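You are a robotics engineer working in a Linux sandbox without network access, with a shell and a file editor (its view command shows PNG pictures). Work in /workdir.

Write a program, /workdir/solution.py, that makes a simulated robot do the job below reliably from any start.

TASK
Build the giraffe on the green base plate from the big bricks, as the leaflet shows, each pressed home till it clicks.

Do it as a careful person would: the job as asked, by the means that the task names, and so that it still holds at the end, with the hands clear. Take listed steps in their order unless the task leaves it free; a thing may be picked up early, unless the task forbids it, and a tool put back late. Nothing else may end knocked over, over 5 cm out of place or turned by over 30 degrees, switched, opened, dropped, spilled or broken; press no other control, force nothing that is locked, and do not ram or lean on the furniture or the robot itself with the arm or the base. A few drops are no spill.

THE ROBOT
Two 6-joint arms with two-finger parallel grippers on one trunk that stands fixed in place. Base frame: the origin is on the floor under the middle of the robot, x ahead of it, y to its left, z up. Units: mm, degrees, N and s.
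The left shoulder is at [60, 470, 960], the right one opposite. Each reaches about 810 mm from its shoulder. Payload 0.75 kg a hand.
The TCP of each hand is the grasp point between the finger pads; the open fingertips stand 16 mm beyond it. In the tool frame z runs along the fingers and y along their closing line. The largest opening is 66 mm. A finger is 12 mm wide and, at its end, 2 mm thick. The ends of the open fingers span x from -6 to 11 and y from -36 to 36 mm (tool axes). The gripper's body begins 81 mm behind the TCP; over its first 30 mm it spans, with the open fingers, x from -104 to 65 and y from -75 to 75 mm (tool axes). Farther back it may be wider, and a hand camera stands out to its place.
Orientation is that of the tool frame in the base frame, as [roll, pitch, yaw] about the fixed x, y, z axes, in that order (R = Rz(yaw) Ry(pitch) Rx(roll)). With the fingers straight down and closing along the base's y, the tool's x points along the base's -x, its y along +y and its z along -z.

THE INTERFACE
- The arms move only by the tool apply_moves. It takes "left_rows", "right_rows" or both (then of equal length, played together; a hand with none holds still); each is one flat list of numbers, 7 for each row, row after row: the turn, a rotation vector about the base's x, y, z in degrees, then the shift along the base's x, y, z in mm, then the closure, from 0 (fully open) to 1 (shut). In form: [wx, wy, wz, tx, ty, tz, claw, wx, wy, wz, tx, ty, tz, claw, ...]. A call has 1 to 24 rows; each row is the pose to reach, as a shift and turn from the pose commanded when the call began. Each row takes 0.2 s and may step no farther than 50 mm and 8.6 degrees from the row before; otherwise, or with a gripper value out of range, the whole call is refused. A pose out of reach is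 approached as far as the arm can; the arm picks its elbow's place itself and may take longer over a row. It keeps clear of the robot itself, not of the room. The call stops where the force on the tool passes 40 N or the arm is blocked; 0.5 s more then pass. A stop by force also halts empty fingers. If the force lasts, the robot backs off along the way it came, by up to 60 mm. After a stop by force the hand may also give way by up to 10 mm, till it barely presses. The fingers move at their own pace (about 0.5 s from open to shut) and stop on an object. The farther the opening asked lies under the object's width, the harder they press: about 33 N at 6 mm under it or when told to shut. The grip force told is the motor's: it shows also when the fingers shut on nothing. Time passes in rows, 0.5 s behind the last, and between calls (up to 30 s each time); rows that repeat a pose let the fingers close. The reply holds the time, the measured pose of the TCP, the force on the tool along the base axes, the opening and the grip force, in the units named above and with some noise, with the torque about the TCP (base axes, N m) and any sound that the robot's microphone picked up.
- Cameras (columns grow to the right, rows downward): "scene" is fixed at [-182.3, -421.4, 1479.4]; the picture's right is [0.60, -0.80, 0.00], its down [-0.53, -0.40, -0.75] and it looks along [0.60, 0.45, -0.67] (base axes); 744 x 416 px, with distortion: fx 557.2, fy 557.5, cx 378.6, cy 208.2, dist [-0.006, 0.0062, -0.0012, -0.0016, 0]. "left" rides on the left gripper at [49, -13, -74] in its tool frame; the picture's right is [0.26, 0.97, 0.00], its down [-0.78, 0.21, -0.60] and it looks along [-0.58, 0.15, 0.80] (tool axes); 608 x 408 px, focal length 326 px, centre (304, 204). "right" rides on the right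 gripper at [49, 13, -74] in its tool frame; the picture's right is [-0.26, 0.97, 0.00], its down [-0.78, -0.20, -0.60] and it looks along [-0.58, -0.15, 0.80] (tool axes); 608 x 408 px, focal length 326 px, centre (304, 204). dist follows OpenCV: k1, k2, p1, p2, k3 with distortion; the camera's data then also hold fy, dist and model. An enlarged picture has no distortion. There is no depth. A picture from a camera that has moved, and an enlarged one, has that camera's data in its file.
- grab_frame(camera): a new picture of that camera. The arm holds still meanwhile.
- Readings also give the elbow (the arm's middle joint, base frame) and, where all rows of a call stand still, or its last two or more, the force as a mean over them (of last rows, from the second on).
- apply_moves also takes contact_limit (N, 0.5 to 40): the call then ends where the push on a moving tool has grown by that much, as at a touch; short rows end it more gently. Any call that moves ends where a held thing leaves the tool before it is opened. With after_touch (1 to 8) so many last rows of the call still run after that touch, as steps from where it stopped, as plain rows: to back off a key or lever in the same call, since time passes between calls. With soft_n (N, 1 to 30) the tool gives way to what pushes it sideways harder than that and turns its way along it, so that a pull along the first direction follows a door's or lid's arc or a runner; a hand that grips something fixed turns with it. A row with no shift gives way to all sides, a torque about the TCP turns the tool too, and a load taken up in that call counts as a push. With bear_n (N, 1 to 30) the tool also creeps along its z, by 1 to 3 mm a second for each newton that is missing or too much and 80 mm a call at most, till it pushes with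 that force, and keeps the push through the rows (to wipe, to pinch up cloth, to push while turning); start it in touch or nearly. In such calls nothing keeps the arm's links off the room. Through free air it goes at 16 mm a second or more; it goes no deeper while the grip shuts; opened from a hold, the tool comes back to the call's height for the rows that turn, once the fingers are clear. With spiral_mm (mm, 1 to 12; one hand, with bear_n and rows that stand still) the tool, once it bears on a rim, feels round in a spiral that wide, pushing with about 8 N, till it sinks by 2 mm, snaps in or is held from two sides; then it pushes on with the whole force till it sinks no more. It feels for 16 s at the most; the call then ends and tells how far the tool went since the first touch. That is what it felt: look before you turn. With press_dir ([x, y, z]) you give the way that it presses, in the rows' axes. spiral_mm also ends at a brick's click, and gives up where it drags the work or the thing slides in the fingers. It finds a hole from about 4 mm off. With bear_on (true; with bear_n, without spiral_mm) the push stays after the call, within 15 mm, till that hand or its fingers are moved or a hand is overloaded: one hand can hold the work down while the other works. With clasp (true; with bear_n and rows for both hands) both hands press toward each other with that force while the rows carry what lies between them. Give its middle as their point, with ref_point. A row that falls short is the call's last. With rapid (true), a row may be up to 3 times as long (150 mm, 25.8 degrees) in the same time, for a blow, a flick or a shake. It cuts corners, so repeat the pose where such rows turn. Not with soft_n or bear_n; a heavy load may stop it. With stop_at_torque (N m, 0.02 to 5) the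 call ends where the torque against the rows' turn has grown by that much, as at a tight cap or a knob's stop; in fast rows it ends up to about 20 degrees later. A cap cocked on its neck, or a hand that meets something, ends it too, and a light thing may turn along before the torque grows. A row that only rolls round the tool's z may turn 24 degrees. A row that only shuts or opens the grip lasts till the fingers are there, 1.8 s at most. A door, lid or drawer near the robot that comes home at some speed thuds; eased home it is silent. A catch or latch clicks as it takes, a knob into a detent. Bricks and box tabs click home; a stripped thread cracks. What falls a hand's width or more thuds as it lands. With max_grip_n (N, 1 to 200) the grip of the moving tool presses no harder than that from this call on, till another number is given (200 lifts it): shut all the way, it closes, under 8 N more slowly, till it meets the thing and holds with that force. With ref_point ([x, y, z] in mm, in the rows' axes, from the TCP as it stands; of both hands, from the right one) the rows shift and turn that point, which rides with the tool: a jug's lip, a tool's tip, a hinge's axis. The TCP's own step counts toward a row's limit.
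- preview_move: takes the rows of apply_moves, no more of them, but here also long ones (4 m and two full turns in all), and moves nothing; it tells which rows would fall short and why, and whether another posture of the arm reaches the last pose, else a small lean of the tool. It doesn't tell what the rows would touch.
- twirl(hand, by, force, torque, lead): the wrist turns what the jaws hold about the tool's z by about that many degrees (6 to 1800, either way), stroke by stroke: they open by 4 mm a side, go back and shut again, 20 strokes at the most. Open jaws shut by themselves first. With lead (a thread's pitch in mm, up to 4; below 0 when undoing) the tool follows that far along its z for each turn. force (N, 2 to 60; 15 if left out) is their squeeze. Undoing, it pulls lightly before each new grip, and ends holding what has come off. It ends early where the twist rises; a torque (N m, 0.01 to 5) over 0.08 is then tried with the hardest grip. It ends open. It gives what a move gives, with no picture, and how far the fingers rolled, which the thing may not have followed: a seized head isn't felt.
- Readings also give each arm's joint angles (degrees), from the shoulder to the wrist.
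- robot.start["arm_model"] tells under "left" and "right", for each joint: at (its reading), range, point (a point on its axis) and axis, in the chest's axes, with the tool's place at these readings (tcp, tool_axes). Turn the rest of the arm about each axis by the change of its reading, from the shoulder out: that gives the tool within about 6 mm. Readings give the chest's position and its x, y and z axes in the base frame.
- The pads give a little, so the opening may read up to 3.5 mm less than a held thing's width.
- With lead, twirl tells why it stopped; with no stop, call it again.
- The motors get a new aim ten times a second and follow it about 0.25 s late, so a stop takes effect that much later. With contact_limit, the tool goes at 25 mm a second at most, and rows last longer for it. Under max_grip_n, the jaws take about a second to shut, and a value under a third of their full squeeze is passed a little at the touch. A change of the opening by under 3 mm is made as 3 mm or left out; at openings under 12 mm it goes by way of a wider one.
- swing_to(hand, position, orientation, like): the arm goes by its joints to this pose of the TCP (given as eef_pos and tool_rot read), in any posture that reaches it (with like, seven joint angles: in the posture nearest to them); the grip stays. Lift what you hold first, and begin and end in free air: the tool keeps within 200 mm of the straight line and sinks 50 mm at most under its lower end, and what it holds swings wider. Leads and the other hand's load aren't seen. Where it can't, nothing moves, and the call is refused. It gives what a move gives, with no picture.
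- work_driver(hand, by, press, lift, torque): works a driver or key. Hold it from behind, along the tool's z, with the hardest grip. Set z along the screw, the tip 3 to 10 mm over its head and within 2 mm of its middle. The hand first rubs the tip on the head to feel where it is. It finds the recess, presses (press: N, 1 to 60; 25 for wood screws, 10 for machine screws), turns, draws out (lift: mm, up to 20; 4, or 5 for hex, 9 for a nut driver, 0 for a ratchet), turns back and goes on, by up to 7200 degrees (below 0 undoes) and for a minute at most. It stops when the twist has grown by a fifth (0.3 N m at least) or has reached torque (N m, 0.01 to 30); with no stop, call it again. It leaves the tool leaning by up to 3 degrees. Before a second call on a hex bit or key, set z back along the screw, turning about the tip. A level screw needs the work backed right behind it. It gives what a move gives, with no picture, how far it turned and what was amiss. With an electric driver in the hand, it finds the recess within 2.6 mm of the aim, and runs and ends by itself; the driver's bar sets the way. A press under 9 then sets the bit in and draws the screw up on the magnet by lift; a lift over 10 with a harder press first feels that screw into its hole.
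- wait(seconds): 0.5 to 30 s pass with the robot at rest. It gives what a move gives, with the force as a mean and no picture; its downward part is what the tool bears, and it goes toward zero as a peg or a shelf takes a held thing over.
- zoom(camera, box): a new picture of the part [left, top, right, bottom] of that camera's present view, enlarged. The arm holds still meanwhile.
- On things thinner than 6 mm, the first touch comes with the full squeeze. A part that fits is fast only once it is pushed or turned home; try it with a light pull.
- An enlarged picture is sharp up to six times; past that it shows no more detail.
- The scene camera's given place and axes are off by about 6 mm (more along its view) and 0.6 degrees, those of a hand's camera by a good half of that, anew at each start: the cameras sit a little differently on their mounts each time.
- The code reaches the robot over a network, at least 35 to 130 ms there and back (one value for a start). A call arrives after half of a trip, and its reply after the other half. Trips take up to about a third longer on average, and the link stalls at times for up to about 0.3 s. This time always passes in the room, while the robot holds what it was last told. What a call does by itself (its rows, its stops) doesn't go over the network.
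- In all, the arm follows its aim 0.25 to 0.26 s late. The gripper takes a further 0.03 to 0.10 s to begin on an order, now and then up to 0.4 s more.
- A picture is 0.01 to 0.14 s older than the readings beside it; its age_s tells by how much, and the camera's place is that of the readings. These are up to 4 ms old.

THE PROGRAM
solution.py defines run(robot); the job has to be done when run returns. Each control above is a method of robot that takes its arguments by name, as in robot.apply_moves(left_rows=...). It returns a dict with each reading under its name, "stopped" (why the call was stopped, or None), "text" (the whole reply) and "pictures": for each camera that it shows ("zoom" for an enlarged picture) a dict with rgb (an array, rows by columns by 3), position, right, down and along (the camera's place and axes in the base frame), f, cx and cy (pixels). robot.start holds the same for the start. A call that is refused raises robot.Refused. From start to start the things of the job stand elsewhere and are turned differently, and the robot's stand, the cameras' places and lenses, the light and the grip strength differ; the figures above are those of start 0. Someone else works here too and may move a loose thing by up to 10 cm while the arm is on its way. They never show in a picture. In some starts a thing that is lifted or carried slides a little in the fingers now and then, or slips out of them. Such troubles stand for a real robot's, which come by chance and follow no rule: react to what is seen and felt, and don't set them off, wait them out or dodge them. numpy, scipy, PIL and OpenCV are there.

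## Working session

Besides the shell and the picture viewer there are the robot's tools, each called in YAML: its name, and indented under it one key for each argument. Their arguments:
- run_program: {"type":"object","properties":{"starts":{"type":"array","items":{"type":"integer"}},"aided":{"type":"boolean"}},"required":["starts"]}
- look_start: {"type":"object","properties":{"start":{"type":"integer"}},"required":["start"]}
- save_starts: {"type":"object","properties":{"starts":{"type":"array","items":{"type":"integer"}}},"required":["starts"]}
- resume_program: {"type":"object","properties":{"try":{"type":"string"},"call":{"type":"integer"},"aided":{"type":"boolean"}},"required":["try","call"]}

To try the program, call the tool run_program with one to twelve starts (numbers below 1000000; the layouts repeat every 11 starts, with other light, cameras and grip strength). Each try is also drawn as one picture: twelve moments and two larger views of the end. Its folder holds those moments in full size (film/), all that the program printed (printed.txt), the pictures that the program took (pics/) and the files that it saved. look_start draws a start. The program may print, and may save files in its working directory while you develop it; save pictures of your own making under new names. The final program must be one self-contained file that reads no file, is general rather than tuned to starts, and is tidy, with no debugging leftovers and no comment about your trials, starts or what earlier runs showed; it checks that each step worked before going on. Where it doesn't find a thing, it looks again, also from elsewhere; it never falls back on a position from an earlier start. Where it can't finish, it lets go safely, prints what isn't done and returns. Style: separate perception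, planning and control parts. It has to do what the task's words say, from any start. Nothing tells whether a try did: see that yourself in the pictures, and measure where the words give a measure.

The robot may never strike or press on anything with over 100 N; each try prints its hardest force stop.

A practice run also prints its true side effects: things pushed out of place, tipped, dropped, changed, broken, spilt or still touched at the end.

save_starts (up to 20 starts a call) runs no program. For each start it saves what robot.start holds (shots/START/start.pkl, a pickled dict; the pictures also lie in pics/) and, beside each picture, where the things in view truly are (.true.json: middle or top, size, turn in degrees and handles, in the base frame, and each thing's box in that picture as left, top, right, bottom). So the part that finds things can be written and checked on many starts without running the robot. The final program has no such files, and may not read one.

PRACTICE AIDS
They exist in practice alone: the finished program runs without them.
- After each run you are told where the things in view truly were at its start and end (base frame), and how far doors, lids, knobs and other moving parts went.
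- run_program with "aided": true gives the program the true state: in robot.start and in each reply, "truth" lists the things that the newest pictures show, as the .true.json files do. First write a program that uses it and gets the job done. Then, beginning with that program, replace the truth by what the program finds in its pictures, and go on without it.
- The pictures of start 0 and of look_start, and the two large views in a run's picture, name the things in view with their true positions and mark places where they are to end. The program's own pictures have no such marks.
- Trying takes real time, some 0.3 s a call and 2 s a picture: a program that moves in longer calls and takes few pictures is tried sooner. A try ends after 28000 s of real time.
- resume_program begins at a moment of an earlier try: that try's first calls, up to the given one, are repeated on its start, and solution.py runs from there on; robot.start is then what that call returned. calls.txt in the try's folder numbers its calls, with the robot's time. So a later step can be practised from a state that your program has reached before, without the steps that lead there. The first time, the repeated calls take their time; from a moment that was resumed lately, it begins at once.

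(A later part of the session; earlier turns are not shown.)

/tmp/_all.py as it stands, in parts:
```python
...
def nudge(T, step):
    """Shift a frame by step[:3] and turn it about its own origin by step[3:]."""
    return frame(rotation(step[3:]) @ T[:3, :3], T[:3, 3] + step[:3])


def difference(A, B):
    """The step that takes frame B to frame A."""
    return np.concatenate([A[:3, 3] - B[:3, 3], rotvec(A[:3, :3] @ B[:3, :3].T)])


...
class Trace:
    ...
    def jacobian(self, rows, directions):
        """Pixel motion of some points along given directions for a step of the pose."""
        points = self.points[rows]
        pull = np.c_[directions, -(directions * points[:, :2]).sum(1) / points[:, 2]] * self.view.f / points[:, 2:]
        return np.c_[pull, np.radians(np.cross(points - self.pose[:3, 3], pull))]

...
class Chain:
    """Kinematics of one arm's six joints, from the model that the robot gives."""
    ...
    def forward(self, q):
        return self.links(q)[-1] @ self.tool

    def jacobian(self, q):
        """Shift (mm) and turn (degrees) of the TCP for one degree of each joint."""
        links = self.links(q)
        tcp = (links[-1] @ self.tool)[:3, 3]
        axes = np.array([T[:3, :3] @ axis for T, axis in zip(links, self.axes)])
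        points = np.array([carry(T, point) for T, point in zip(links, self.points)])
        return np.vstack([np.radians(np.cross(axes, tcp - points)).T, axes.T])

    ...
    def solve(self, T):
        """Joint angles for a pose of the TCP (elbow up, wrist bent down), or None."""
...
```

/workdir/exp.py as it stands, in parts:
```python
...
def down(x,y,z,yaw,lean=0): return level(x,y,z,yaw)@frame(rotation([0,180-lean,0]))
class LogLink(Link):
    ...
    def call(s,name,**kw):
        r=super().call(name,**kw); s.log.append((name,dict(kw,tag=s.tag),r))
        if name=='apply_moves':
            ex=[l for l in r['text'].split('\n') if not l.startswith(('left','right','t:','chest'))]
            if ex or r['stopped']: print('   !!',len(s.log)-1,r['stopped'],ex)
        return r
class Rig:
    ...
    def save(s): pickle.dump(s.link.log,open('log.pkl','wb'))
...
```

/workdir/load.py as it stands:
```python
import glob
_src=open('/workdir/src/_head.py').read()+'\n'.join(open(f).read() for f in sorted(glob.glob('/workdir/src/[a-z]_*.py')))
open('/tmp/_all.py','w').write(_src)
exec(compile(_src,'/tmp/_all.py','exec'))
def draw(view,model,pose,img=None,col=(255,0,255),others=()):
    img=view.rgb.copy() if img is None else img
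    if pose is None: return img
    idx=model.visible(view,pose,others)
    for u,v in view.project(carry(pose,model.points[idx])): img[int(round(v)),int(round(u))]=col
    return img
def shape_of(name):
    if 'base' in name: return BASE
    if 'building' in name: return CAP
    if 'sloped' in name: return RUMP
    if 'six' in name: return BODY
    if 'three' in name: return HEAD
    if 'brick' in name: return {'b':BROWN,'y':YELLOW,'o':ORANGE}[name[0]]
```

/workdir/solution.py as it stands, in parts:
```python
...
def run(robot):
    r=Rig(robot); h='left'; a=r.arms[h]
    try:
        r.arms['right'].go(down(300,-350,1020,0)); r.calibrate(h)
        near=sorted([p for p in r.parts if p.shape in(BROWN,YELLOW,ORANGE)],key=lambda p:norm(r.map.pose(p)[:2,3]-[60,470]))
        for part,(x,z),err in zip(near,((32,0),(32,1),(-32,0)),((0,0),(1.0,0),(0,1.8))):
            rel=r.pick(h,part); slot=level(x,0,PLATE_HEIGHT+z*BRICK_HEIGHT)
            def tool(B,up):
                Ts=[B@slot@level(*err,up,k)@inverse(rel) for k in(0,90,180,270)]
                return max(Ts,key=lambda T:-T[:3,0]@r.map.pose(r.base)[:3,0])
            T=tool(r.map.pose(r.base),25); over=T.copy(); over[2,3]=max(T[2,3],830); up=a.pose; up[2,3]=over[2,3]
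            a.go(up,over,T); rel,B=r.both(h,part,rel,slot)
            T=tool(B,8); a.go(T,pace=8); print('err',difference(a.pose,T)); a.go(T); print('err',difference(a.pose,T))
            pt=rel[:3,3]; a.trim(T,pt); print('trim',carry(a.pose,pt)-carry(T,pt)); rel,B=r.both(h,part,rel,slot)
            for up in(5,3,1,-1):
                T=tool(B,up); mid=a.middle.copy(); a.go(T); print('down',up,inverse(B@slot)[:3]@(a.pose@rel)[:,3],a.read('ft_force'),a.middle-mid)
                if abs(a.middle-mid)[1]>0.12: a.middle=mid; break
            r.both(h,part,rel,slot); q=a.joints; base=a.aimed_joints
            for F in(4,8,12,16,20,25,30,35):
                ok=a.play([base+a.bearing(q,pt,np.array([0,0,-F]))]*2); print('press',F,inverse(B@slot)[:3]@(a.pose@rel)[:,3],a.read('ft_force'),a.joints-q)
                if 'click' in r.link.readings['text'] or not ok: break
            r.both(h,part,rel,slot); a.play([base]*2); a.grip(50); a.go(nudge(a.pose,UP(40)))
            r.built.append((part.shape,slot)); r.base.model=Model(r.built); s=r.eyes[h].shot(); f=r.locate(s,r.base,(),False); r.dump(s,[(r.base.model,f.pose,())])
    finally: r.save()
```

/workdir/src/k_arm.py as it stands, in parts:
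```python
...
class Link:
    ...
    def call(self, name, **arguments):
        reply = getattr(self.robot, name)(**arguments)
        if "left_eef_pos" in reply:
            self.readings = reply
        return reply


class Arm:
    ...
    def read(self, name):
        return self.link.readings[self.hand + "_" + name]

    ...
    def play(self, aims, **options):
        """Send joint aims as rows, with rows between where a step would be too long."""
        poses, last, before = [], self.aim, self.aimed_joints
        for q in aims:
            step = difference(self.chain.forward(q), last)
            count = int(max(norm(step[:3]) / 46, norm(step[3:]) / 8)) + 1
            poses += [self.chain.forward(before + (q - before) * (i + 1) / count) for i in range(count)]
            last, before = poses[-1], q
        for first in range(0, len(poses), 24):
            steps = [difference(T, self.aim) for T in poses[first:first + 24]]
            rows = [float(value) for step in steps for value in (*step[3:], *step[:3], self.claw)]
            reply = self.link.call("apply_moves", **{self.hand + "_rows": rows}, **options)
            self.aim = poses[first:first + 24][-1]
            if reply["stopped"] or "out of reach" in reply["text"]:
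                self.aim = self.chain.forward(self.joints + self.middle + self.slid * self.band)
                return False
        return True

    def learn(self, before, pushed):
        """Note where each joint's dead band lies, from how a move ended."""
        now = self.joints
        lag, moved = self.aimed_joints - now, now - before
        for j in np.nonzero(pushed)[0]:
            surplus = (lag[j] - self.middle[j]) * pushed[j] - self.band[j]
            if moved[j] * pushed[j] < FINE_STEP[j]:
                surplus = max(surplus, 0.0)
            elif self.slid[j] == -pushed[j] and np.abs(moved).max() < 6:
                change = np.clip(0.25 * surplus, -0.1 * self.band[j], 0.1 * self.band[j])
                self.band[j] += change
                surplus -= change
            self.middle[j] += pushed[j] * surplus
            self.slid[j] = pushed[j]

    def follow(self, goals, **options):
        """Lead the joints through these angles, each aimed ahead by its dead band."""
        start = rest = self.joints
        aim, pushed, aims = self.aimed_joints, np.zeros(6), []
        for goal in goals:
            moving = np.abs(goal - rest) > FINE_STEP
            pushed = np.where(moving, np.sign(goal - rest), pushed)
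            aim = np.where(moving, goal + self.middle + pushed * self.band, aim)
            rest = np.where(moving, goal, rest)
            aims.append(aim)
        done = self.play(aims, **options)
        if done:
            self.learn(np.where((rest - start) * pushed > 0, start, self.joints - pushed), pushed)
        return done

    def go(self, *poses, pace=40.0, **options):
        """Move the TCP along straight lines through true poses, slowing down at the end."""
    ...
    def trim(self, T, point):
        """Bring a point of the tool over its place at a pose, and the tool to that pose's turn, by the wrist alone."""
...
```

```bash
cd /workdir; grep -v "stops so far: 1, the hardest at 42 N'\]$" runs/008_start1/printed.txt | head -80 | cut -c1-260; grep -n '!!' runs/008_start1/printed.txt | head -3 | cut -c1-400
```

```text
mount [ 47.76  -9.62 -74.02]
  see green base plate 0.77 n 2023 s 0.1 [-0.5 -0.4 -0.4  0.1 -2.6  4. ]
  see green base plate 0.81 n 1947 s 0.5 [ 1.5  1.9  1.3 -0.3 -0.2 -0.1]
  see green base plate 0.84 n 1337 s 0.4 [ 1.4 -0.3  0.2 -0.3  0.1 -0. ]
offsets [ 0.01  0.07 -0.2  -0.02 -0.08  4.65]
  see yellow 2x2 brick 0.87 n 359 s 0.3 [-0.7  0.4  1.1 -0.  -0.1  0.1]
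  grasp err [-0.34  0.1   0.45  0.14  0.09  0.03]
  gap 30.4 25.0 expect [ 3.94  0.08 23.76]
  in hand 0.87 [ 3.05  0.02 22.71] moved [-0.89  0.02 -1.05 -0.09 -0.57  0.09]
  see green base plate 0.86 n 651 s 0.2 [-0.2 -0.1 -0.3 -0.1 -0.   0. ]
  brick 0.87 slid [ 0.14 -0.05 -0.17  0.14  0.05  0.01] off slot [ 0.5   1.44 24.54  0.72 -1.26 -0.23]
err [ 0.95  0.56 -0.33  0.35  0.07  0.21]
err [ 1.04 -0.64  0.79  0.    0.09  0.26]
trim [-1.13 -0.17  1.41]
  see green base plate 0.87 n 587 s 0.3 [ 0.3 -0.1 -0.3 -0.1 -0.1 -0. ]
  brick 0.87 slid [-0.05  0.01  0.02 -0.15 -0.04 -0.05] off slot [-0.67  0.17  9.19  0.01  0.54 -0.26]
down 5 [-0.42  1.81  5.83] [0.4, -1.5, 2.0] [-0.19  0.29 -0.37  0.37 -0.01 -0.7 ]
  see green base plate 0.86 n 580 s 0.2 [-0.2  0.   0.1 -0.1 -0.1 -0.1]
  brick 0.87 slid [-0.05  0.03  0.01 -0.03  0.01  0.01] off slot [-0.64  2.13  5.97  0.37 -0.01  0.28]
press 4 [-0.51  3.51  4.1 ] [0.9, -1.0, 8.0] [ 0.01  0.04  0.32 -0.07 -0.27  0.08]
press 8 [-0.51  3.47  3.99] [1.0, -2.1, 12.6] [ 0.01  0.03  0.37 -0.06 -0.36  0.07]
press 12 [-0.51  3.46  4.  ] [-0.1, 1.0, 14.8] [ 0.01 -0.01  0.44 -0.06 -0.46  0.07]
press 16 [-0.46  3.55  4.  ] [-1.1, 2.2, 20.0] [ 0.   -0.01  0.45 -0.06 -0.46  0.07]
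press 20 [-0.46  3.56  3.99] [-0.1, 2.4, 22.1] [ 0.    0.02  0.38 -0.06 -0.36  0.07]
press 25 [-0.46  3.56  3.9 ] [0.1, -0.1, 28.6] [ 0.    0.04  0.38 -0.06 -0.37 -0.03]
press 30 [-0.46  3.57  3.8 ] [-0.2, 1.2, 31.1] [ 0.    0.05  0.38 -0.06 -0.37 -0.03]
press 35 [-0.73  3.71  3.3 ] [1.9, -0.5, 34.0] [ 0.02  0.06  0.48 -0.02 -0.54 -0.04]
  see green base plate 0.84 n 568 s 0.2 [ 0.2  0.1 -0.1 -0.1  0.   0. ]
  brick 0.87 slid [-0.14 -0.08 -0.66  0.51 -0.4  -0.01] off slot [-0.62  3.4   4.04  0.22 -0.92  0.21]
  see green base plate 0.56 n 1287 s -1.0 [ 0.2  0.1 -0.1 -0.1  0.   0. ]
  see orange 2x2 brick 0.88 n 359 s 0.3 [-0.5  0.2  0.9 -0.1 -0.3  0.4]
  grasp err [-1.34  1.02 -0.66  0.36  0.2   0.07]
  gap 30.7 25.4 expect [ 1.19 -1.29 20.95]
  in hand 0.89 [ 1.97  0.05 20.9 ] moved [ 0.77  0.05 -0.05 -0.14 -0.29 -0.07]
  see green base plate 0.73 n 807 s 0.2 [-0.1 -0.2 -0.2  0.2 -0.  -0.1]
  brick 0.84 slid [ 0.14 -0.05 -0.18  0.12 -0.02 -0.01] off slot [-1.37 -0.59 28.1   1.11 -0.84  0.25]
err [ 3.69  2.84  1.01  0.1  -0.45 -0.02]
err [ 2.79  2.14  0.82 -0.23  0.02  0.1 ]
trim [-0.52 -0.36  0.86]
  see green base plate 0.71 n 738 s 0.7 [ 0.  -0.9 -1.  -0.  -0.  -0. ]
  brick 0.84 slid [-0.02 -0.03  0.03  0.   -0.04 -0.01] off slot [ 1.65  0.26  8.46 -0.73  0.81 -0.31]
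down 5 [1.25 0.04 8.24] [-2.5, 5.4, 9.4] [ 0.2   0.25  0.27 -0.46 -0.69  0.87]
  see green base plate 0.70 n 736 s 0.2 [-0.  -0.3 -0.2 -0.1 -0.  -0. ]
  brick 0.83 slid [-0.    0.04 -0.09  0.03  0.02  0.01] off slot [ 1.23  0.13  8.38 -0.18  0.41 -0.43]
press 4 [1.61 0.02 8.19] [-0.1, 2.9, 11.6] [ 0.04  0.   -0.01 -0.15 -0.01  0.52]
press 8 [1.64 0.02 8.19] [0.9, 1.6, 16.2] [ 0.08 -0.   -0.   -0.25 -0.01  0.61]
press 12 [1.65 0.18 8.27] [-0.4, 3.5, 19.5] [ 0.14  0.02 -0.07 -0.44  0.13  0.8 ]
press 16 [1.74 0.13 8.27] [0.6, 2.1, 23.7] [ 0.14  0.03 -0.08 -0.47  0.12  0.76]
press 20 [1.69 0.05 8.17] [1.1, 1.9, 29.9] [ 0.15  0.05 -0.09 -0.46  0.11  0.76]
press 25 [1.69 0.05 8.17] [0.5, 1.5, 35.3] [ 0.15  0.05 -0.09 -0.46  0.11  0.76]
   !! 59 stopped in row 2 (left hand): the force on the tool passed its limit at 42 N (the readings are from after the stop); the commanded pose is now the measured one ['stops so far: 1, the hardest at 42 N', 'stopped in row 2 (left hand): the force on the to
press 30 [ 1.65 -0.06  8.27] [-0.7, -0.6, 1.6] [ 0.17  0.03 -0.08 -0.49  0.08  0.78]
  see green base plate 0.70 n 736 s 0.3 [ 0.2  0.1 -0.1 -0.2  0.1  0.1]
  brick 0.82 slid [-0.04  0.02 -0.1   0.02 -0.23  0.02] off slot [ 1.43 -0.19  8.26  0.19 -0.08 -0.12]
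  see green base plate 0.57 n 1339 s -1.0 [ 0.2  0.1 -0.1 -0.2  0.1  0.1]
  see brown 2x2 brick 0.90 n 359 s 0.3 [-0.7  0.7  1.1 -0.2 -0.1  0.2]
  grasp err [-1.07  1.81 -2.03  0.32  0.27  0.28]
  gap 30.9 25.3 expect [ 3.61 -1.88 20.06]
  in hand 0.89 [ 3.52 -0.08 20.2 ] moved [-0.09 -0.08  0.15 -0.37 -0.6  -0.1 ]
  see green base plate 0.61 n 1283 s 0.6 [-1.4 -0.4 -0.7 -0.2 -0.2 -0.1]
  brick 0.78 slid [ 0.15 -0.05 -0.28  0.09  0.07 -0.04] off slot [ 2.3   1.44 31.4   0.28 -0.46 -0.14]
err [ 0.82  1.43  0.5  -0.05 -0.37  0.17]
err [-1.29  3.63 -2.41  0.65  0.34 -0.05]
trim [ 0.24 -0.71 -2.58]
  see green base plate 0.60 n 1368 s -1.0 [-1.4 -0.4 -0.7 -0.2 -0.2 -0.1]
  brick 0.78 slid [-0.15  0.35  0.15 -0.24 -0.03 -0.04] off slot [-0.04  1.72  5.27 -0.21 -0.09  0.06]
down 5 [0.19 1.72 4.35] [-2.1, 3.9, 1.2] [ 0.06 -0.01 -0.15 -0.13  0.36  0.  ]
down 3 [0.18 1.5  4.34] [-1.7, 4.2, 2.2] [ 0.05  0.19 -0.05 -0.08  0.02  0.  ]
  see green base plate 0.58 n 1378 s -1.0 [-1.4 -0.4 -0.7 -0.2 -0.2 -0.1]
  brick 0.78 slid [ 0.02 -0.02 -0.01  0.03  0.05  0.05] off slot [-0.18  1.25  4.08 -0.35 -0.14  0.  ]
press 4 [0.26 1.2  4.32] [-1.1, 2.7, 8.8] [ 0.07  0.12 -0.25 -0.23  0.27 -0.04]
press 8 [0.26 1.19 4.23] [-0.9, 3.0, 12.1] [ 0.07  0.14 -0.25 -0.23  0.26  0.06]
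press 12 [0.02 1.11 4.12] [-1.8, 4.4, 17.4] [ 0.16  0.15 -0.25 -0.41  0.21  0.26]
press 16 [0.03 1.14 4.11] [-1.3, 6.3, 20.8] [ 0.16  0.19 -0.34 -0.41  0.35  0.26]
press 20 [0.06 1.15 4.12] [-1.4, 5.4, 23.7] [ 0.19  0.21 -0.38 -0.51  0.4   0.36]
press 25 [0.04 1.16 4.02] [0.1, 1.3, 28.8] [ 0.17  0.22 -0.38 -0.44  0.39  0.18]
press 30 [-0.07  0.95  3.13] [1.6, 0.2, 31.4] [ 0.19  0.28 -0.28 -0.46  0.09  0.24]
press 35 [-0.07  0.95  3.03] [1.7, -0.4, 32.5] [ 0.18  0.3  -0.28 -0.44  0.08  0.28]
  see green base plate 0.58 n 1379 s -1.0 [-1.4 -0.4 -0.7 -0.2 -0.2 -0.1]
  brick 0.77 slid [ 0.    0.   -0.89 -0.04 -0.14 -0.04] off slot [-0.23  1.14  4.05  0.21 -0.47 -0.12]
51:   !! 59 stopped in row 2 (left hand): the force on the tool passed its limit at 42 N (the readings are from after the stop); the commanded pose is now the measured one ['stops so far: 1, the hardest at 42 N', 'stopped in row 2 (left hand): the force on the tool passed its limit at 42 N (the readings are from after the stop); the commanded pose is now the measured one']
55:   !! 61 None ['stops so far: 1, the hardest at 42 N']
56:   !! 62 None ['stops so far: 1, the hardest at 42 N']
```

```bash
cd /workdir; cat > t11.py <<'E'
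from exp import *
import sys
log=pickle.load(open(f'runs/{sys.argv[1]}/log.pkl','rb')); st=log[0][2]
class L: pass
lk=L(); lk.robot=L(); lk.robot.start=st; lk.readings=st
ch=Chain(st,'left'); a=Arm(lk,'left',ch,lambda:np.zeros(6))
T=down(330,90,770,30); print(difference(ch.forward(ch.solve(T)),T))
for i,(n,kw,rep) in enumerate(log):
    if n!='apply_moves' or 'left_rows' not in kw: continue
    q0=a.joints; a0=a.aimed_joints
    row=np.array(kw['left_rows'][-7:]); a.aim=nudge(a.aim,np.r_[row[3:6],row[:3]]); lk.readings=rep
    if rep['stopped']: a.aim=a.read_pose
    if int(sys.argv[2])<=i<=int(sys.argv[3]): print(i,len(kw['left_rows'])//7,'daim',a.aimed_joints-a0,'dq',a.joints-q0,'lag',a.aimed_joints-a.joints)
E
python3 t11.py 008_start1 8 52
```

```text
[-0.04  0.18  0.    0.05 -0.03  0.  ]
8 11 daim [-22.63   6.92   4.49   1.8   -9.55 -72.17] dq [-23.34   4.84   5.31   3.44  -9.95 -73.1 ] lag [ 0.17  1.25 -0.63 -0.77 -0.05  0.66]
10 2 daim [ 1.32  4.31 -1.38 -1.95 -3.48  1.79] dq [ 0.85  4.21 -0.   -1.81 -4.17  1.5 ] lag [ 0.64  1.35 -2.01 -0.91  0.65  0.95]
11 3 daim [-0.67  3.01 -0.59 -0.   -2.25 -0.62] dq [-0.07  3.27 -0.47 -0.07 -2.5  -0.06] lag [ 0.03  1.09 -2.12 -0.85  0.9   0.4 ]
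12 1 daim [-0.06 -1.7  -0.12  0.14  0.49  0.  ] dq [-0.02 -0.28 -0.2   0.01  0.52 -0.01] lag [-0.01 -0.33 -2.04 -0.72  0.87  0.41]
13 1 daim [ 0. -0.  0. -0. -0.  0.] dq [-0.03 -0.06 -0.24 -0.01  0.31 -0.01] lag [ 0.01 -0.27 -1.8  -0.71  0.56  0.42]
14 3 daim [ 0.   -5.82 -0.63 -0.    6.46  0.  ] dq [-0.09 -5.58 -1.07 -0.02  6.76 -0.09] lag [ 0.1  -0.51 -1.36 -0.69  0.25  0.51]
16 10 daim [18.95  7.89 -7.69  0.91  1.57 59.44] dq [19.12  6.18 -7.84 -0.81  1.17 60.46] lag [-0.06  1.2  -1.21  1.03  0.65 -0.5 ]
18 3 daim [-1.09  2.4  -1.47  1.53 -1.26 -1.68] dq [-0.61  2.64 -1.1   1.41 -0.81 -1.04] lag [-0.55  0.97 -1.58  1.15  0.2  -1.15]
19 1 daim [ 0.62 -1.66  1.07  0.12 -0.45 -0.21] dq [-0.02 -0.13 -0.02  0.27 -0.13 -0.14] lag [ 0.08 -0.57 -0.49  1.   -0.12 -1.21]
20 1 daim [-0.   -0.    0.    0.15  0.5  -0.35] dq [ 0.02 -0.25  0.37  0.43 -0.02 -0.82] lag [ 0.06 -0.32 -0.86  0.72  0.4  -0.74]
22 1 daim [ 0.11  1.54  0.76 -0.62 -1.25  1.11] dq [ 0.28  0.02  0.76 -0.86 -1.02  1.36] lag [-0.11  1.2  -0.87  0.95  0.17 -0.98]
24 2 daim [-0.    0.41  0.23 -0.01 -0.    0.  ] dq [ 0.01  0.04  0.32 -0.07 -0.27  0.08] lag [-0.12  1.57 -0.95  1.01  0.44 -1.06]
25 2 daim [-0.    0.41  0.23 -0.01 -0.    0.  ] dq [-0.   -0.01  0.05  0.   -0.09 -0.  ] lag [-0.12  2.   -0.78  0.99  0.53 -1.06]
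26 2 daim [-0.    0.41  0.23 -0.01 -0.    0.  ] dq [ 0.   -0.04  0.07  0.   -0.1  -0.  ] lag [-0.12  2.45 -0.62  0.98  0.62 -1.06]
27 2 daim [ 0.    0.41  0.23 -0.01 -0.    0.  ] dq [-0.01 -0.01  0.01 -0.    0.   -0.  ] lag [-0.11  2.87 -0.4   0.97  0.62 -1.05]
28 2 daim [ 0.    0.41  0.23 -0.01 -0.    0.  ] dq [-0.    0.04 -0.07 -0.    0.1   0.  ] lag [-0.11  3.24 -0.1   0.95  0.52 -1.05]
29 2 daim [ 0.    0.52  0.29 -0.02 -0.    0.  ] dq [ 0.    0.01 -0.   -0.   -0.01 -0.1 ] lag [-0.11  3.74  0.19  0.94  0.52 -0.95]
30 2 daim [-0.    0.52  0.29 -0.02 -0.    0.  ] dq [ 0.    0.01 -0.    0.   -0.01 -0.  ] lag [-0.11  4.24  0.48  0.92  0.53 -0.95]
31 2 daim [-0.    0.52  0.29 -0.02 -0.    0.  ] dq [ 0.02  0.01  0.1   0.05 -0.16 -0.01] lag [-0.13  4.75  0.66  0.85  0.69 -0.95]
33 2 daim [ 0.   -3.61 -2.01  0.12  0.01 -0.  ] dq [-0.01  0.02 -0.01  0.07 -0.01 -0.08] lag [-0.12  1.13 -1.34  0.9   0.71 -0.87]
34 1 daim [-0. -0.  0.  0. -0. -0.] dq [ 0.    0.21 -0.   -0.18 -0.01  0.01] lag [-0.12  0.91 -1.33  1.08  0.73 -0.88]
35 3 daim [-0.   -6.19 -0.32 -0.57  4.88 -0.  ] dq [-0.01 -5.    0.03 -0.41  5.03 -0.02] lag [-0.11 -0.27 -1.68  0.93  0.58 -0.85]
37 9 daim [-12.73   5.41  -7.33   0.23   3.31 -55.11] dq [-12.83   4.22  -7.32   1.59   3.29 -55.89] lag [-0.01  0.92 -1.69 -0.43  0.61 -0.08]
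39 2 daim [ 0.96  3.03 -1.1  -1.61 -3.2   0.59] dq [ 0.25  2.82 -0.59 -0.82 -3.18 -0.22] lag [ 0.7   1.13 -2.19 -1.22  0.58  0.73]
40 3 daim [ 0.19  2.77  0.82 -0.66 -2.62  0.25] dq [ 0.54  2.72  0.25 -1.26 -2.93  0.34] lag [ 0.35  1.18 -1.63 -0.63  0.89  0.64]
41 1 daim [-0.93  0.06  0.    0.74  0.56  0.  ] dq [-0.28  0.11  0.02  0.47  0.6   0.27] lag [-0.3   1.13 -1.65 -0.36  0.85  0.38]
42 1 daim [ 0. -0.  0. -0. -0.  0.] dq [-0.1   0.01  0.08  0.28  0.07  0.01] lag [-0.2   1.12 -1.72 -0.64  0.78  0.36]
43 3 daim [ 0.   -6.44 -0.83 -0.    5.51  0.  ] dq [-0.34 -4.62 -0.59  0.02  4.93 -0.22] lag [ 0.14 -0.69 -1.96 -0.66  1.36  0.59]
45 10 daim [12.66 -3.03  7.18  1.1  -2.53 55.35] dq [13.25 -4.67  6.3  -0.41 -1.71 56.94] lag [-0.45  0.95 -1.07  0.84  0.54 -1.  ]
47 3 daim [-1.48  2.1   0.73  1.47 -2.91 -2.42] dq [-1.26  1.87  0.92  1.01 -3.08 -2.13] lag [-0.67  1.18 -1.27  1.31  0.71 -1.29]
48 1 daim [ 0.96  0.23 -0.73  0.47  0.39 -0.  ] dq [-0.1   0.03 -0.    0.71 -0.02 -0.42] lag [ 0.4   1.37 -2.    1.07  1.12 -0.88]
49 1 daim [-0.   -0.    0.    1.13 -0.   -1.2 ] dq [ 0.17  0.23 -0.44  0.87  0.58 -0.77] lag [ 0.23  1.14 -1.56  1.33  0.54 -1.3 ]
51 1 daim [ 0.72  0.57  0.21 -1.41 -0.18  1.99] dq [ 0.35  0.09 -0.16 -0.79  0.15  0.71] lag [ 0.6   1.63 -1.19  0.71  0.21 -0.02]
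```

```bash
cd /workdir; python3 - <<'E'
s=open('src/k_arm.py').read()
s=s.replace('''            if reply["stopped"] or "out of reach" in reply["text"]:
                self.aim = self.chain.forward(self.joints + self.middle + self.slid * self.band)
                return False''','''            if reply["stopped"] or "out of reach" in reply["text"]:
                self.aim = self.read_pose
                return False''')
s=s.replace("done = self.play(aims, **options)","done = self.play(aims + [aim] * settle, **options)").replace("def follow(self, goals, **options)","def follow(self, goals, settle=3, **options)")
s=s.replace('''    def learn(self''','''    def swing(self, T):
        """Go by the joints to a pose as it reads; from then on the commanded pose is known exactly."""
        angles = Rotation.from_matrix(T[:3, :3]).as_euler("xyz", degrees=True)
        self.link.call("swing_to", hand=self.hand, position=T[:3, 3].tolist(), orientation=angles.tolist(),
                       like=self.read("joint angles"))
        self.aim = T

    def learn(self''')
open('src/k_arm.py','w').write(s)
s=open('exp.py').read()
s=s.replace("startswith(('left','right','t:','chest'))","startswith(('left','right','t:','chest','stops so far'))").replace("if name=='apply_moves':","if name in('apply_moves','swing_to'):")
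s=s.replace("sh=[]\n","sh=[]; a.swing(down(c[0],c[1],960,0)); print('swing lag',a.aimed_joints-a.joints)\n")
open('exp.py','w').write(s)
s=open('solution.py').read()
s=s.replace("((0,0),(1.0,0),(0,1.8))","((0,0),(0.4,0),(0,0.7))").replace("for F in(4,8,12,16,20,25,30,35)","for F in(4,8,12,16,20,25,30)")
s=s.replace("print('err',difference(a.pose,T)); a.go(T); print('err',difference(a.pose,T))","print('err',difference(a.pose,T))")
s=s.replace("for up in(5,3,1,-1):\n                T=tool(B,up); mid=a.middle.copy(); a.go(T);","for up in(5.5,3.5,2,0.5):\n                T=tool(B,up); mid=a.middle.copy(); a.go(T)\n                if up>5: a.trim(T,pt)\n               ")
s=s.replace("if abs(a.middle-mid)[1]>0.12","if up<5 and abs(a.middle-mid)[1]>0.12")
open('solution.py','w').write(s)
E
cat solution.py
```

```text
import sys; sys.path.insert(0,'/workdir')
from exp import *
UP=lambda z:np.array([0,0,z,0,0,0.])
def run(robot):
    r=Rig(robot); h='left'; a=r.arms[h]
    try:
        r.arms['right'].go(down(300,-350,1020,0)); r.calibrate(h)
        near=sorted([p for p in r.parts if p.shape in(BROWN,YELLOW,ORANGE)],key=lambda p:norm(r.map.pose(p)[:2,3]-[60,470]))
        for part,(x,z),err in zip(near,((32,0),(32,1),(-32,0)),((0,0),(0.4,0),(0,0.7))):
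            rel=r.pick(h,part); slot=level(x,0,PLATE_HEIGHT+z*BRICK_HEIGHT)
            def tool(B,up):
                Ts=[B@slot@level(*err,up,k)@inverse(rel) for k in(0,90,180,270)]
                return max(Ts,key=lambda T:-T[:3,0]@r.map.pose(r.base)[:3,0])
            T=tool(r.map.pose(r.base),25); over=T.copy(); over[2,3]=max(T[2,3],830); up=a.pose; up[2,3]=over[2,3]
            a.go(up,over,T); rel,B=r.both(h,part,rel,slot)
            T=tool(B,8); a.go(T,pace=8); print('err',difference(a.pose,T))
            pt=rel[:3,3]; a.trim(T,pt); print('trim',carry(a.pose,pt)-carry(T,pt)); rel,B=r.both(h,part,rel,slot)
            for up in(5.5,3.5,2,0.5):
                T=tool(B,up); mid=a.middle.copy(); a.go(T)
                if up>5: a.trim(T,pt)
                print('down',up,inverse(B@slot)[:3]@(a.pose@rel)[:,3],a.read('ft_force'),a.middle-mid)
                if up<5 and abs(a.middle-mid)[1]>0.12: a.middle=mid; break
            r.both(h,part,rel,slot); q=a.joints; base=a.aimed_joints
            for F in(4,8,12,16,20,25,30):
                ok=a.play([base+a.bearing(q,pt,np.array([0,0,-F]))]*2); print('press',F,inverse(B@slot)[:3]@(a.pose@rel)[:,3],a.read('ft_force'),a.joints-q)
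                if 'click' in r.link.readings['text'] or not ok: break
            r.both(h,part,rel,slot); a.play([base]*2); a.grip(50); a.go(nudge(a.pose,UP(40)))
            r.built.append((part.shape,slot)); r.base.model=Model(r.built); s=r.eyes[h].shot(); f=r.locate(s,r.base,(),False); r.dump(s,[(r.base.model,f.pose,())])
    finally: r.save()
```

run_program:
  starts: [1]
  aided: true

```text
start 1: the program ran to its end; ended at 104 s after 88 calls; force stops 0; side effects: none; picture: runs/009_start1/film.png
truly, at the start (base frame, mm): green base plate middle [294.0, 68.0, 735.0], turned 32.0 degrees; brown two-by-two brick middle [479.0, 140.0, 742.0], turned -58.0 degrees; brown two-by-two brick middle [344.0, -156.0, 742.0], turned -91.0 degrees; yellow two-by-two brick middle [463.0, -109.0, 742.0], turned 77.0 degrees; yellow two-by-two brick middle [402.0, 213.0, 742.0], turned -99.0 degrees; yellow two-by-six brick middle [461.0, 239.0, 742.0], turned 84.0 degrees; orange two-by-two sloped brick middle [440.0, 8.0, 742.0], turned -69.0 degrees; orange two-by-two brick middle [413.0, 138.0, 742.0], turned -101.0 degrees; yellow two-by-two brick middle [494.0, -204.0, 742.0], turned 111.0 degrees; orange two-by-two brick middle [525.0, -120.0, 742.0], turned 76.0 degrees; yellow two-by-three brick middle [525.0, -38.0, 742.0], turned 108.0 degrees; brown two-by-two building plate middle [398.0, 277.0, 735.0], turned 55.0 degrees; electric cross screwdriver middle [368.0, 389.0, 889.0], turned 0.0 degrees; way bar (green end pushed in: it drives in; red: o middle [368.0, 384.0, 838.0], slid to 5.0 (shut -5.0, open 5.0); cross screwdriver middle [451.0, 390.0, 831.0], turned 0.0 degrees; electric cross screwdriver shaft middle [368.0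, 390.0, 785.0], turned to -0.0 degrees (shut 0.0, open 360.0)
truly, at the end (base frame, mm): green base plate middle [292.0, 70.0, 735.0], turned 32.0 degrees; brown two-by-two brick middle [264.0, 53.0, 748.0], turned -58.0 degrees; brown two-by-two brick middle [344.0, -156.0, 742.0], turned -91.0 degrees; yellow two-by-two brick middle [463.0, -109.0, 742.0], turned 77.0 degrees; yellow two-by-two brick middle [319.0, 86.0, 748.0], turned -58.0 degrees; yellow two-by-six brick middle [461.0, 239.0, 742.0], turned 84.0 degrees; orange two-by-two sloped brick middle [440.0, 8.0, 742.0], turned -69.0 degrees; orange two-by-two brick middle [319.0, 87.0, 771.0], turned -60.0 degrees; yellow two-by-two brick middle [494.0, -204.0, 742.0], turned 111.0 degrees; yellow two-by-three brick middle [525.0, -38.0, 742.0], turned 108.0 degrees; brown two-by-two building plate middle [398.0, 277.0, 735.0], turned 55.0 degrees; electric cross screwdriver middle [368.0, 389.0, 889.0], turned 0.0 degrees; tool block middle [410.0, 390.0, 765.0], turned 0.0 degrees; cross screwdriver middle [451.0, 390.0, 831.0], turned 0.0 degrees; handle screw middle [385.0, 485.0, 755.0], turned -90.0 degrees
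truly, parts that move: way bar (green end pushed in: it drives in; red: o slides from -5 (shut) to 5 (open) mm: 5 at the start, 5 to 5 on the way, 5 at the end; electric cross screwdriver shaft turns from 0 (shut) to 360 (open) degrees: -0 at the start, -0 to -0 on the way, -0 at the end
0.02  0.01  0.07  0.    0.02] off slot [ 1.67  0.81  4.17  0.14 -0.19 -0.2 ]
press 4 [1.7  0.75 4.05] [-1.8, 3.7, 4.5] [ 0.03  0.11 -0.19 -0.07  0.19  0.19]
press 8 [1.7  0.8  4.04] [-3.0, 5.1, 9.1] [ 0.03  0.16 -0.29 -0.08  0.34  0.09]
press 12 [1.73 0.65 4.04] [-2.0, 3.3, 14.1] [ 0.03  0.17 -0.3  -0.08  0.32 -0.11]
press 16 [1.8  0.75 4.04] [-0.6, 1.1, 16.4] [ 0.03  0.18 -0.32 -0.12  0.37  0.  ]
press 20 [1.74 0.65 4.04] [0.9, -0.4, 21.6] [ 0.04  0.15 -0.27 -0.11  0.28  0.  ]
press 25 [1.81 0.74 4.03] [-0.7, 1.8, 24.5] [ 0.05  0.15 -0.26 -0.16  0.29  0.02]
press 30 [1.88 0.66 4.04] [0.7, 0.8, 33.0] [ 0.02  0.14 -0.25 -0.11  0.25 -0.  ]
  see green base plate 0.86 n 715 s 0.1 [-0.   0.1  0.1 -0.1 -0.1 -0. ]
  brick 0.86 slid [-0.   -0.01  0.01  0.1   0.05  0.01] off slot [ 1.7   0.67  4.09  0.22 -0.16 -0.27]
  see green base plate 0.66 n 1282 s 0.7 [ 0.   0.2 -0.2  0.6  0.  -0.1]
  see brown 2x2 brick 0.89 n 359 s 0.2 [-1.6  0.5  0.7 -0.2  0.  -0.3]
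  grasp err [ 0.32  0.09 -0.2  -0.12 -0.18 -0.04]
  gap 30.7 25.2 expect [ 3.4  -1.72 21.37]
  in hand 0.91 [ 3.44  0.13 21.33] moved [ 0.04  0.13 -0.05 -0.33 -0.67  0.07]
  see green base plate 0.69 n 1314 s 0.4 [ 0.4 -0.1 -0.4 -0.1 -0.1 -0. ]
  brick 0.80 slid [ 0.17 -0.06 -0.36 -0.04 -0.04  0.06] off slot [-1.48 -5.04 29.5  -0.66 -0.75 -0.12]
err [-0.7   2.14 -0.25  0.41  0.02 -0.08]
trim [ 0.21 -0.06 -0.92]
  see green base plate 0.68 n 1365 s 0.2 [-0.1 -0.1 -0.2 -0.1 -0.1 -0.1]
  brick 0.80 slid [-0.1  -0.03  0.2  -0.13  0.08 -0.08] off slot [ 0.28  0.66  6.85 -0.27  0.07 -0.01]
down 5.5 [0.64 0.86 4.34] [-2.3, 2.9, 1.4] [ 0.16 -0.09 -0.09  0.09 -0.37  0.24]
down 3.5 [ 0.93 -0.57  4.22] [-1.4, 2.4, 3.3] [ 0.12  0.08  0.   -0.01  0.25  0.3 ]
down 2 [0.69 0.07 3.71] [-1.0, 4.4, 3.9] [ 0.12  0.19  0.    0.   -0.07  0.07]
  see green base plate 0.68 n 1377 s 0.4 [-0.1  0.5 -0.  -0.1 -0.1 -0.1]
  brick 0.80 slid [ 0.02 -0.01 -0.01 -0.02  0.03 -0.01] off slot [ 0.2  -0.02  3.45 -0.07  0.06  0.12]
press 4 [0.46 0.16 3.04] [-0.9, 5.1, 7.9] [ 0.07  0.19 -0.22 -0.21  0.24  0.25]
press 8 [ 0.58 -0.06  2.43] [0.1, 0.6, 10.8] [ 0.05  0.24 -0.16 -0.22  0.04  0.25]
   !! 83 None ['heard: click']
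press 12 [0.39 0.21 0.22] [0.3, 1.3, 12.7] [ 0.1   0.52 -0.18 -0.26 -0.15  0.33]
  see green base plate 0.68 n 1369 s 0.2 [ 0.1  0.1  0.1 -0.1 -0.1 -0. ]
  brick 0.81 slid [-0.04 -0.05  0.07  0.02  0.    0.  ] off slot [ 0.24 -0.    0.04  0.18 -0.02  0.19]
  see green base plate 0.74 n 2344 s 0.4 [ 0.5 -0.4 -0.3  0.1  0.1 -0.1]
```

```bash
cd /workdir; head -52 runs/009_start1/printed.txt | grep -v "see green" | cut -c1-200;  sed -i "s/^    if n!='apply_moves' or/    if n=='swing_to' and kw['hand']=='left': a.aim=frame(Rotation.from_euler('xyz',kw['orientation'],degrees=True).as_matrix(),kw['position']); lk.readings=rep\n    if n!='apply_moves' or/" t11.py; python3 t11.py 009_start1 3 56 | grep -v "^2[6-9]"
```

```text
swing lag [ 0.09 -0.43 -0.9  -0.19 -0.45  0.64]
mount [ 47.76  -9.62 -73.9 ]
offsets [ 0.    0.02 -0.    0.09 -0.2   4.56]
  see yellow 2x2 brick 0.87 n 359 s 0.2 [-0.5  0.3  0.8 -0.  -0.2  0. ]
  grasp err [ 0.4  -0.38  1.23 -0.21 -0.35 -0.16]
  gap 30.4 24.5 expect [ 3.62  0.02 23.52]
  in hand 0.86 [ 3.48  0.16 23.15] moved [-0.14  0.16 -0.36 -0.04 -0.59  0.02]
  brick 0.87 slid [ 0.16 -0.12 -0.26  0.2  -0.01  0.1 ] off slot [ 0.26 -0.85 26.56 -0.29 -0.43 -0.27]
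err [-0.36 -0.79 -0.45  0.19  0.08  0.44]
trim [-0.21  0.66 -0.48]
  brick 0.85 slid [-0.13  0.1   0.08 -0.29 -0.04 -0.05] off slot [ 0.34  0.64  7.48  0.88  0.26 -0.49]
down 5.5 [0.46 0.22 6.03] [2.7, -2.7, -3.3] [ 0.08  0.01 -0.02 -0.08  0.29  0.  ]
down 3.5 [0.04 1.16 3.6 ] [-0.5, 2.4, 2.8] [-0.03  0.13  0.    0.11  0.18  0.  ]
  brick 0.85 slid [-0.02  0.03 -0.   -0.03 -0.01 -0.05] off slot [ 0.2   0.05  3.39  0.12 -0.05  0.01]
press 4 [-0.02  0.03  4.  ] [1.1, 0.3, 5.5] [ 0.02 -0.    0.08 -0.04 -0.14  0.02]
press 8 [-0.02  0.04  3.8 ] [0.5, 0.0, 9.1] [ 0.02  0.02  0.07 -0.04 -0.15 -0.08]
   !! 28 None ['heard: click']
press 12 [-0.43  0.68  0.6 ] [-1.0, 1.2, 12.8] [ 0.01  0.43  0.06  0.12 -0.35 -0.08]
  brick 0.87 slid [-0.09  0.06 -0.02 -0.06 -0.15 -0.04] off slot [ 0.2   0.08 -0.02  0.26  0.   -0.02]
  see orange 2x2 brick 0.89 n 359 s 0.2 [-0.9  1.6  1.5 -0.3 -0.1  0.1]
  grasp err [-1.24  1.37 -1.29  0.35  0.44 -0.01]
  gap 30.7 24.7 expect [ 3.15 -1.69 20.82]
  in hand 0.89 [ 2.21  0.19 20.85] moved [-0.94  0.19  0.03  0.1  -0.82 -0.26]
  brick 0.86 slid [ 0.12 -0.04 -0.17  0.08 -0.04 -0.02] off slot [-1.87 -4.36 26.81 -0.57 -0.71  0.11]
err [-0.52  1.37 -1.56  0.75  0.34  0.37]
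trim [ 0.8  -0.33 -1.76]
  brick 0.86 slid [-0.02  0.02  0.04 -0.06 -0.01 -0.05] off slot [ 1.13 -0.46  6.03  0.27  0.26 -0.04]
down 5.5 [-0.38  0.15  7.07] [1.6, -3.7, -2.1] [ 0.13  0.19 -0.19 -0.24  0.34  0.16]
down 3.5 [1.75 1.09 4.11] [-1.8, 4.2, 1.7] [ 0.09  0.13 -0.16  0.19 -0.03  0.11]
  brick 0.85 slid [-0.   -0.02  0.01  0.07  0.    0.02] off slot [ 1.67  0.81  4.17  0.14 -0.19 -0.2 ]
press 4 [1.7  0.75 4.05] [-1.8, 3.7, 4.5] [ 0.03  0.11 -0.19 -0.07  0.19  0.19]
press 8 [1.7  0.8  4.04] [-3.0, 5.1, 9.1] [ 0.03  0.16 -0.29 -0.08  0.34  0.09]
press 12 [1.73 0.65 4.04] [-2.0, 3.3, 14.1] [ 0.03  0.17 -0.3  -0.08  0.32 -0.11]
press 16 [1.8  0.75 4.04] [-0.6, 1.1, 16.4] [ 0.03  0.18 -0.32 -0.12  0.37  0.  ]
press 20 [1.74 0.65 4.04] [0.9, -0.4, 21.6] [ 0.04  0.15 -0.27 -0.11  0.28  0.  ]
press 25 [1.81 0.74 4.03] [-0.7, 1.8, 24.5] [ 0.05  0.15 -0.26 -0.16  0.29  0.02]
press 30 [1.88 0.66 4.04] [0.7, 0.8, 33.0] [ 0.02  0.14 -0.25 -0.11  0.25 -0.  ]
  brick 0.86 slid [-0.   -0.01  0.01  0.1   0.05  0.01] off slot [ 1.7   0.67  4.09  0.22 -0.16 -0.27]
  see brown 2x2 brick 0.89 n 359 s 0.2 [-1.6  0.5  0.7 -0.2  0.  -0.3]
[-0.04  0.18  0.    0.05 -0.03  0.  ]
3 6 daim [  2.48   2.12  10.08  -0.11 -11.21   2.43] dq [  2.38   2.27   9.13  -0.14 -11.53   2.7 ] lag [ 0.19 -0.58  0.05 -0.16 -0.13  0.37]
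5 8 daim [  0.51   5.84  -9.03   0.05   1.02 -34.73] dq [  0.3    6.05  -8.43  -0.1    1.12 -34.18] lag [ 0.41 -0.78 -0.55 -0.01 -0.24 -0.18]
7 14 daim [ -4.03  -9.09  17.85   0.04 -10.07  66.77] dq [ -3.49  -8.12  17.38   0.11 -10.39  66.08] lag [-0.14 -1.75 -0.08 -0.08  0.08  0.51]
9 14 daim [-22.19   7.6    3.18  -0.33  -8.42 -71.08] dq [-22.36   5.99   3.03  -0.19  -7.8  -70.63] lag [ 0.04 -0.14  0.08 -0.23 -0.54  0.06]
11 5 daim [ 0.76  3.77  0.44  0.   -4.54 -0.  ] dq [ 0.32  3.76  0.98 -0.03 -5.23 -0.07] lag [ 0.48 -0.12 -0.46 -0.2   0.15  0.13]
12 6 daim [-0.7   2.93 -1.27  0.   -2.24 -0.  ] dq [-0.11  3.29 -0.66  0.02 -2.25 -0.11] lag [-0.12 -0.49 -1.07 -0.22  0.16  0.24]
13 4 daim [-0.05 -1.8   0.84 -0.   -0.    0.  ] dq [-0.02 -0.63  0.36 -0.03 -0.34 -0.  ] lag [-0.14 -1.66 -0.6  -0.19  0.5   0.24]
14 1 daim [ 0. -0.  0. -0. -0.  0.] dq [-0.01 -0.07  0.05  0.01  0.12 -0.01] lag [-0.13 -1.6  -0.65 -0.2   0.38  0.25]
15 6 daim [-0.   -5.87 -0.95  0.    6.19 -0.  ] dq [-0.1  -5.64 -0.68  0.01  6.44 -0.06] lag [-0.04 -1.82 -0.92 -0.2   0.14  0.31]
17 13 daim [19.09  7.87 -8.51  0.49  2.37 59.6 ] dq [18.77  6.28 -8.99  0.11  2.37 59.4 ] lag [ 0.28 -0.23 -0.44  0.18  0.13  0.51]
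19 6 daim [-0.    2.33 -0.71 -0.   -1.73  0.2 ] dq [ 0.1   2.56 -0.45  0.01 -1.44  0.8 ] lag [ 0.18 -0.46 -0.7   0.17 -0.16 -0.09]
20 4 daim [ 0.   -0.    0.   -0.38  0.33 -0.76] dq [ 0.    0.04 -0.08 -0.31  0.36 -0.7 ] lag [ 0.18 -0.51 -0.62  0.1  -0.19 -0.15]
22 4 daim [-0.62 -1.35  1.13  0.62 -1.46 -0.  ] dq [-0.26 -0.09  0.68  0.71 -1.62 -0.2 ] lag [-0.18 -1.76 -0.17  0.01 -0.03  0.05]
23 4 daim [ 0.   -0.    0.    0.11  0.49  0.  ] dq [-0.01 -0.07  0.02 -0.02  0.38  0.2 ] lag [-0.17 -1.69 -0.19  0.14  0.08 -0.15]
24 4 daim [ 0.62  1.56  0.   -0.31 -0.44 -0.  ] dq [ 0.16  0.16  0.28 -0.31 -0.45 -0.02] lag [ 0.29 -0.28 -0.47  0.15  0.09 -0.13]
30 2 daim [-0.   -1.24 -0.69  0.04 -0.    0.  ] dq [ 0.11  0.05 -0.2  -0.09  0.33 -0.02] lag [ 0.17 -0.76 -0.33  0.12  0.11 -0.03]
31 1 daim [-0. -0.  0.  0. -0. -0.] dq [-0.01  0.02 -0.01  0.08 -0.01  0.02] lag [ 0.18 -0.78 -0.33  0.04  0.12 -0.05]
32 6 daim [-0.   -5.7  -0.87 -0.08  5.14 -0.  ] dq [ 0.02 -4.67 -0.17 -0.18  4.78  0.17] lag [ 0.16 -1.8  -1.03  0.14  0.48 -0.22]
34 12 daim [-12.72   4.73  -6.63  -0.12   3.86 -55.05] dq [-12.52   3.4   -7.1    0.02   4.47 -54.87] lag [-0.05 -0.48 -0.56 -0.   -0.13 -0.4 ]
36 5 daim [ 0.    3.29 -0.83 -0.16 -3.72 -0.5 ] dq [-0.    3.35 -0.54 -0.05 -3.92 -0.79] lag [-0.05 -0.54 -0.85 -0.12  0.07 -0.11]
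37 6 daim [-0.    2.49  0.89 -0.12 -2.4   0.63] dq [-0.01  2.17  0.52 -0.08 -2.53  0.07] lag [-0.03 -0.22 -0.47 -0.16  0.21  0.45]
38 4 daim [-0.    0.32 -0.64  0.    0.31  0.22] dq [ 0.    0.51 -0.25  0.04  0.6   0.14] lag [-0.03 -0.42 -0.87 -0.2  -0.08  0.54]
39 1 daim [-0. -0.  0.  0. -0. -0.] dq [-0.02  0.02 -0.07 -0.32 -0.11  0.59] lag [-0.02 -0.44 -0.8   0.12  0.03 -0.05]
40 6 daim [-0.   -6.45 -0.43 -0.    5.32  0.  ] dq [-0.04 -5.   -0.21  0.17  5.45 -0.13] lag [ 0.02 -1.88 -1.01 -0.05 -0.11  0.08]
42 13 daim [12.67 -2.85  7.04  1.3  -2.58 54.94] dq [12.57 -4.34  6.33  1.33 -2.96 54.61] lag [ 0.12 -0.39 -0.3  -0.08  0.27  0.41]
44 6 daim [-0.81  1.93  0.73 -0.   -1.8  -0.9 ] dq [-0.31  2.33  0.32 -0.1  -1.02  0.01] lag [-0.37 -0.8   0.11  0.02 -0.51 -0.5 ]
45 4 daim [ 0.   -0.    0.    0.03 -0.44 -0.46] dq [-0.01  0.04 -0.04  0.01 -0.6  -0.5 ] lag [-0.37 -0.83  0.14  0.05 -0.35 -0.46]
47 4 daim [ 0.58 -1.61  0.52  0.   -0.63 -0.  ] dq [-0.04 -0.47  0.75  0.15 -0.97 -0.42] lag [ 0.25 -1.97 -0.08 -0.1  -0.01 -0.04]
48 4 daim [-0.   -0.    0.    0.36  0.33  0.19] dq [ 0.01 -0.07  0.07  0.44  0.16  0.02] lag [ 0.25 -1.9  -0.15 -0.19  0.15  0.14]
49 4 daim [ 0.13  1.79 -0.61 -0.72 -0.24  0.52] dq [ 0.04  0.38 -0.05 -0.81 -0.05  0.41] lag [ 0.34 -0.5  -0.71 -0.09 -0.05  0.24]
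51 2 daim [-0.    0.41  0.24 -0.02 -0.    0.  ] dq [ 0.03  0.11 -0.19 -0.07  0.19  0.19] lag [ 0.31 -0.2  -0.29 -0.04 -0.24  0.06]
52 2 daim [ 0.    0.41  0.24 -0.02 -0.    0.  ] dq [ 0.    0.05 -0.1  -0.01  0.15 -0.1 ] lag [ 0.31  0.17  0.05 -0.05 -0.4   0.16]
53 2 daim [ 0.    0.41  0.24 -0.02 -0.    0.  ] dq [-0.    0.01 -0.01 -0.   -0.02 -0.2 ] lag [ 0.31  0.57  0.3  -0.06 -0.38  0.36]
54 2 daim [ 0.    0.41  0.24 -0.02 -0.    0.  ] dq [ 0.01  0.01 -0.02 -0.04  0.05  0.11] lag [ 0.31  0.97  0.55 -0.04 -0.43  0.24]
55 2 daim [ 0.    0.41  0.24 -0.02 -0.    0.  ] dq [ 0.01 -0.02  0.05  0.   -0.09  0.  ] lag [ 0.3   1.41  0.74 -0.06 -0.35  0.24]
56 2 daim [ 0.    0.52  0.29 -0.02 -0.    0.  ] dq [ 0.01 -0.01  0.01 -0.05  0.    0.02] lag [ 0.29  1.93  1.02 -0.03 -0.36  0.22]
```

```bash
cd /workdir; cat > t10.py <<'E'
from exp import *
import sys
class L: pass
for r in sys.argv[1:]:
    log=pickle.load(open(f'runs/{r}/log.pkl','rb')); st=log[0][2]
    lk=L(); lk.robot=L(); lk.robot.start=st; lk.readings=st
    a=Arm(lk,'left',Chain(st,'left'),lambda:0); A=[];B=[];Q=[]
    for n,kw,rep in log[1:]:
        if n!='apply_moves' or 'left_rows' not in kw: continue
        row=np.array(kw['left_rows'][-7:]); a.aim=nudge(a.aim,np.r_[row[3:6],row[:3]]); lk.readings=rep
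        q=a.joints; F=np.array(rep.get('left_mean force',rep['left_ft_force'])); Mo=np.array(rep['left_torque'])
        A.append(a.aimed_joints-q); B.append(np.r_[F,Mo]); Q.append(q)
    A=np.array(A)[3:98];B=np.array(B)[3:98]; q=np.mean(Q[3:98],0); J=a.chain.jacobian(q)
    X=np.c_[A,np.ones(len(A))]; C=np.linalg.lstsq(X,B,rcond=None)[0]
    print(r,q); print(C.T); print('rms',(B-X@C).std(0),'of',B.std(0)); print(np.degrees(J[:3])/1000); print('lag corr'); print(np.corrcoef(A.T)); print(A.std(0))
E
python3 t10.py 007_start4
```

```text
007_start4 [42.88 44.33 72.06  0.21 63.91 52.68]
[[ 0.18 -2.77  4.63 -1.49  6.11 -0.14  3.19]
 [ 0.95  2.71 -4.19  1.66 -5.68  0.19 -2.84]
 [ 0.11  2.02  0.41 -0.73 -0.57 -0.24  0.37]
 [-0.01  0.    0.03  0.03  0.02  0.01  0.03]
 [ 0.01 -0.01  0.01 -0.06  0.    0.    0.02]
 [ 0.   -0.   -0.01 -0.05 -0.02 -0.13  0.  ]]
rms [1.3  1.28 0.55 0.03 0.03 0.03] of [4.37 4.1  1.52 0.04 0.04 0.06]
[[-0.35 -0.12 -0.24 -0.12 -0.15 -0.  ]
 [-0.38  0.11  0.23 -0.13  0.14  0.  ]
 [-0.   -0.52 -0.27  0.    0.    0.  ]]
lag corr
[[ 1.   -0.17  0.07 -0.36 -0.06  0.22]
 [-0.17  1.   -0.76  0.01  0.26  0.21]
 [ 0.07 -0.76  1.    0.07 -0.57 -0.18]
 [-0.36  0.01  0.07  1.   -0.11 -0.35]
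 [-0.06  0.26 -0.57 -0.11  1.   -0.07]
 [ 0.22  0.21 -0.18 -0.35 -0.07  1.  ]]
[0.35 0.81 0.58 0.17 0.29 0.39]
```

```bash
cd /workdir; cp solution.py exp_place1.py; cat > solution.py <<'E'
import sys; sys.path.insert(0,'/workdir')
from exp import *
def run(robot):
    r=Rig(robot); h='left'; a=r.arms[h]
    r.arms['right'].go(down(300,-350,1020,0)); a.swing(down(330,80,800,30))
    for j in range(6):
        b=DEAD_BAND[j]; print('joint',j+1)
        for d in (2*b+.5,.1,.1,.2,.4,-b,-b,-.1,-.1,-.2,-.4,1.0*b,b,.1):
            q0=a.joints; aim=a.aimed_joints; aim[j]+=d; a.play([aim]); q1=a.joints; r.link.call('wait',seconds=0.6); q2=a.joints
            print(f'{d:5.2f} first {q1[j]-q0[j]:5.2f} then',q2-q0,'lag',(a.aimed_joints-q2)[j].round(2))
    r.save(); print('.\n'*400)
E
```

```text
(no output)
```

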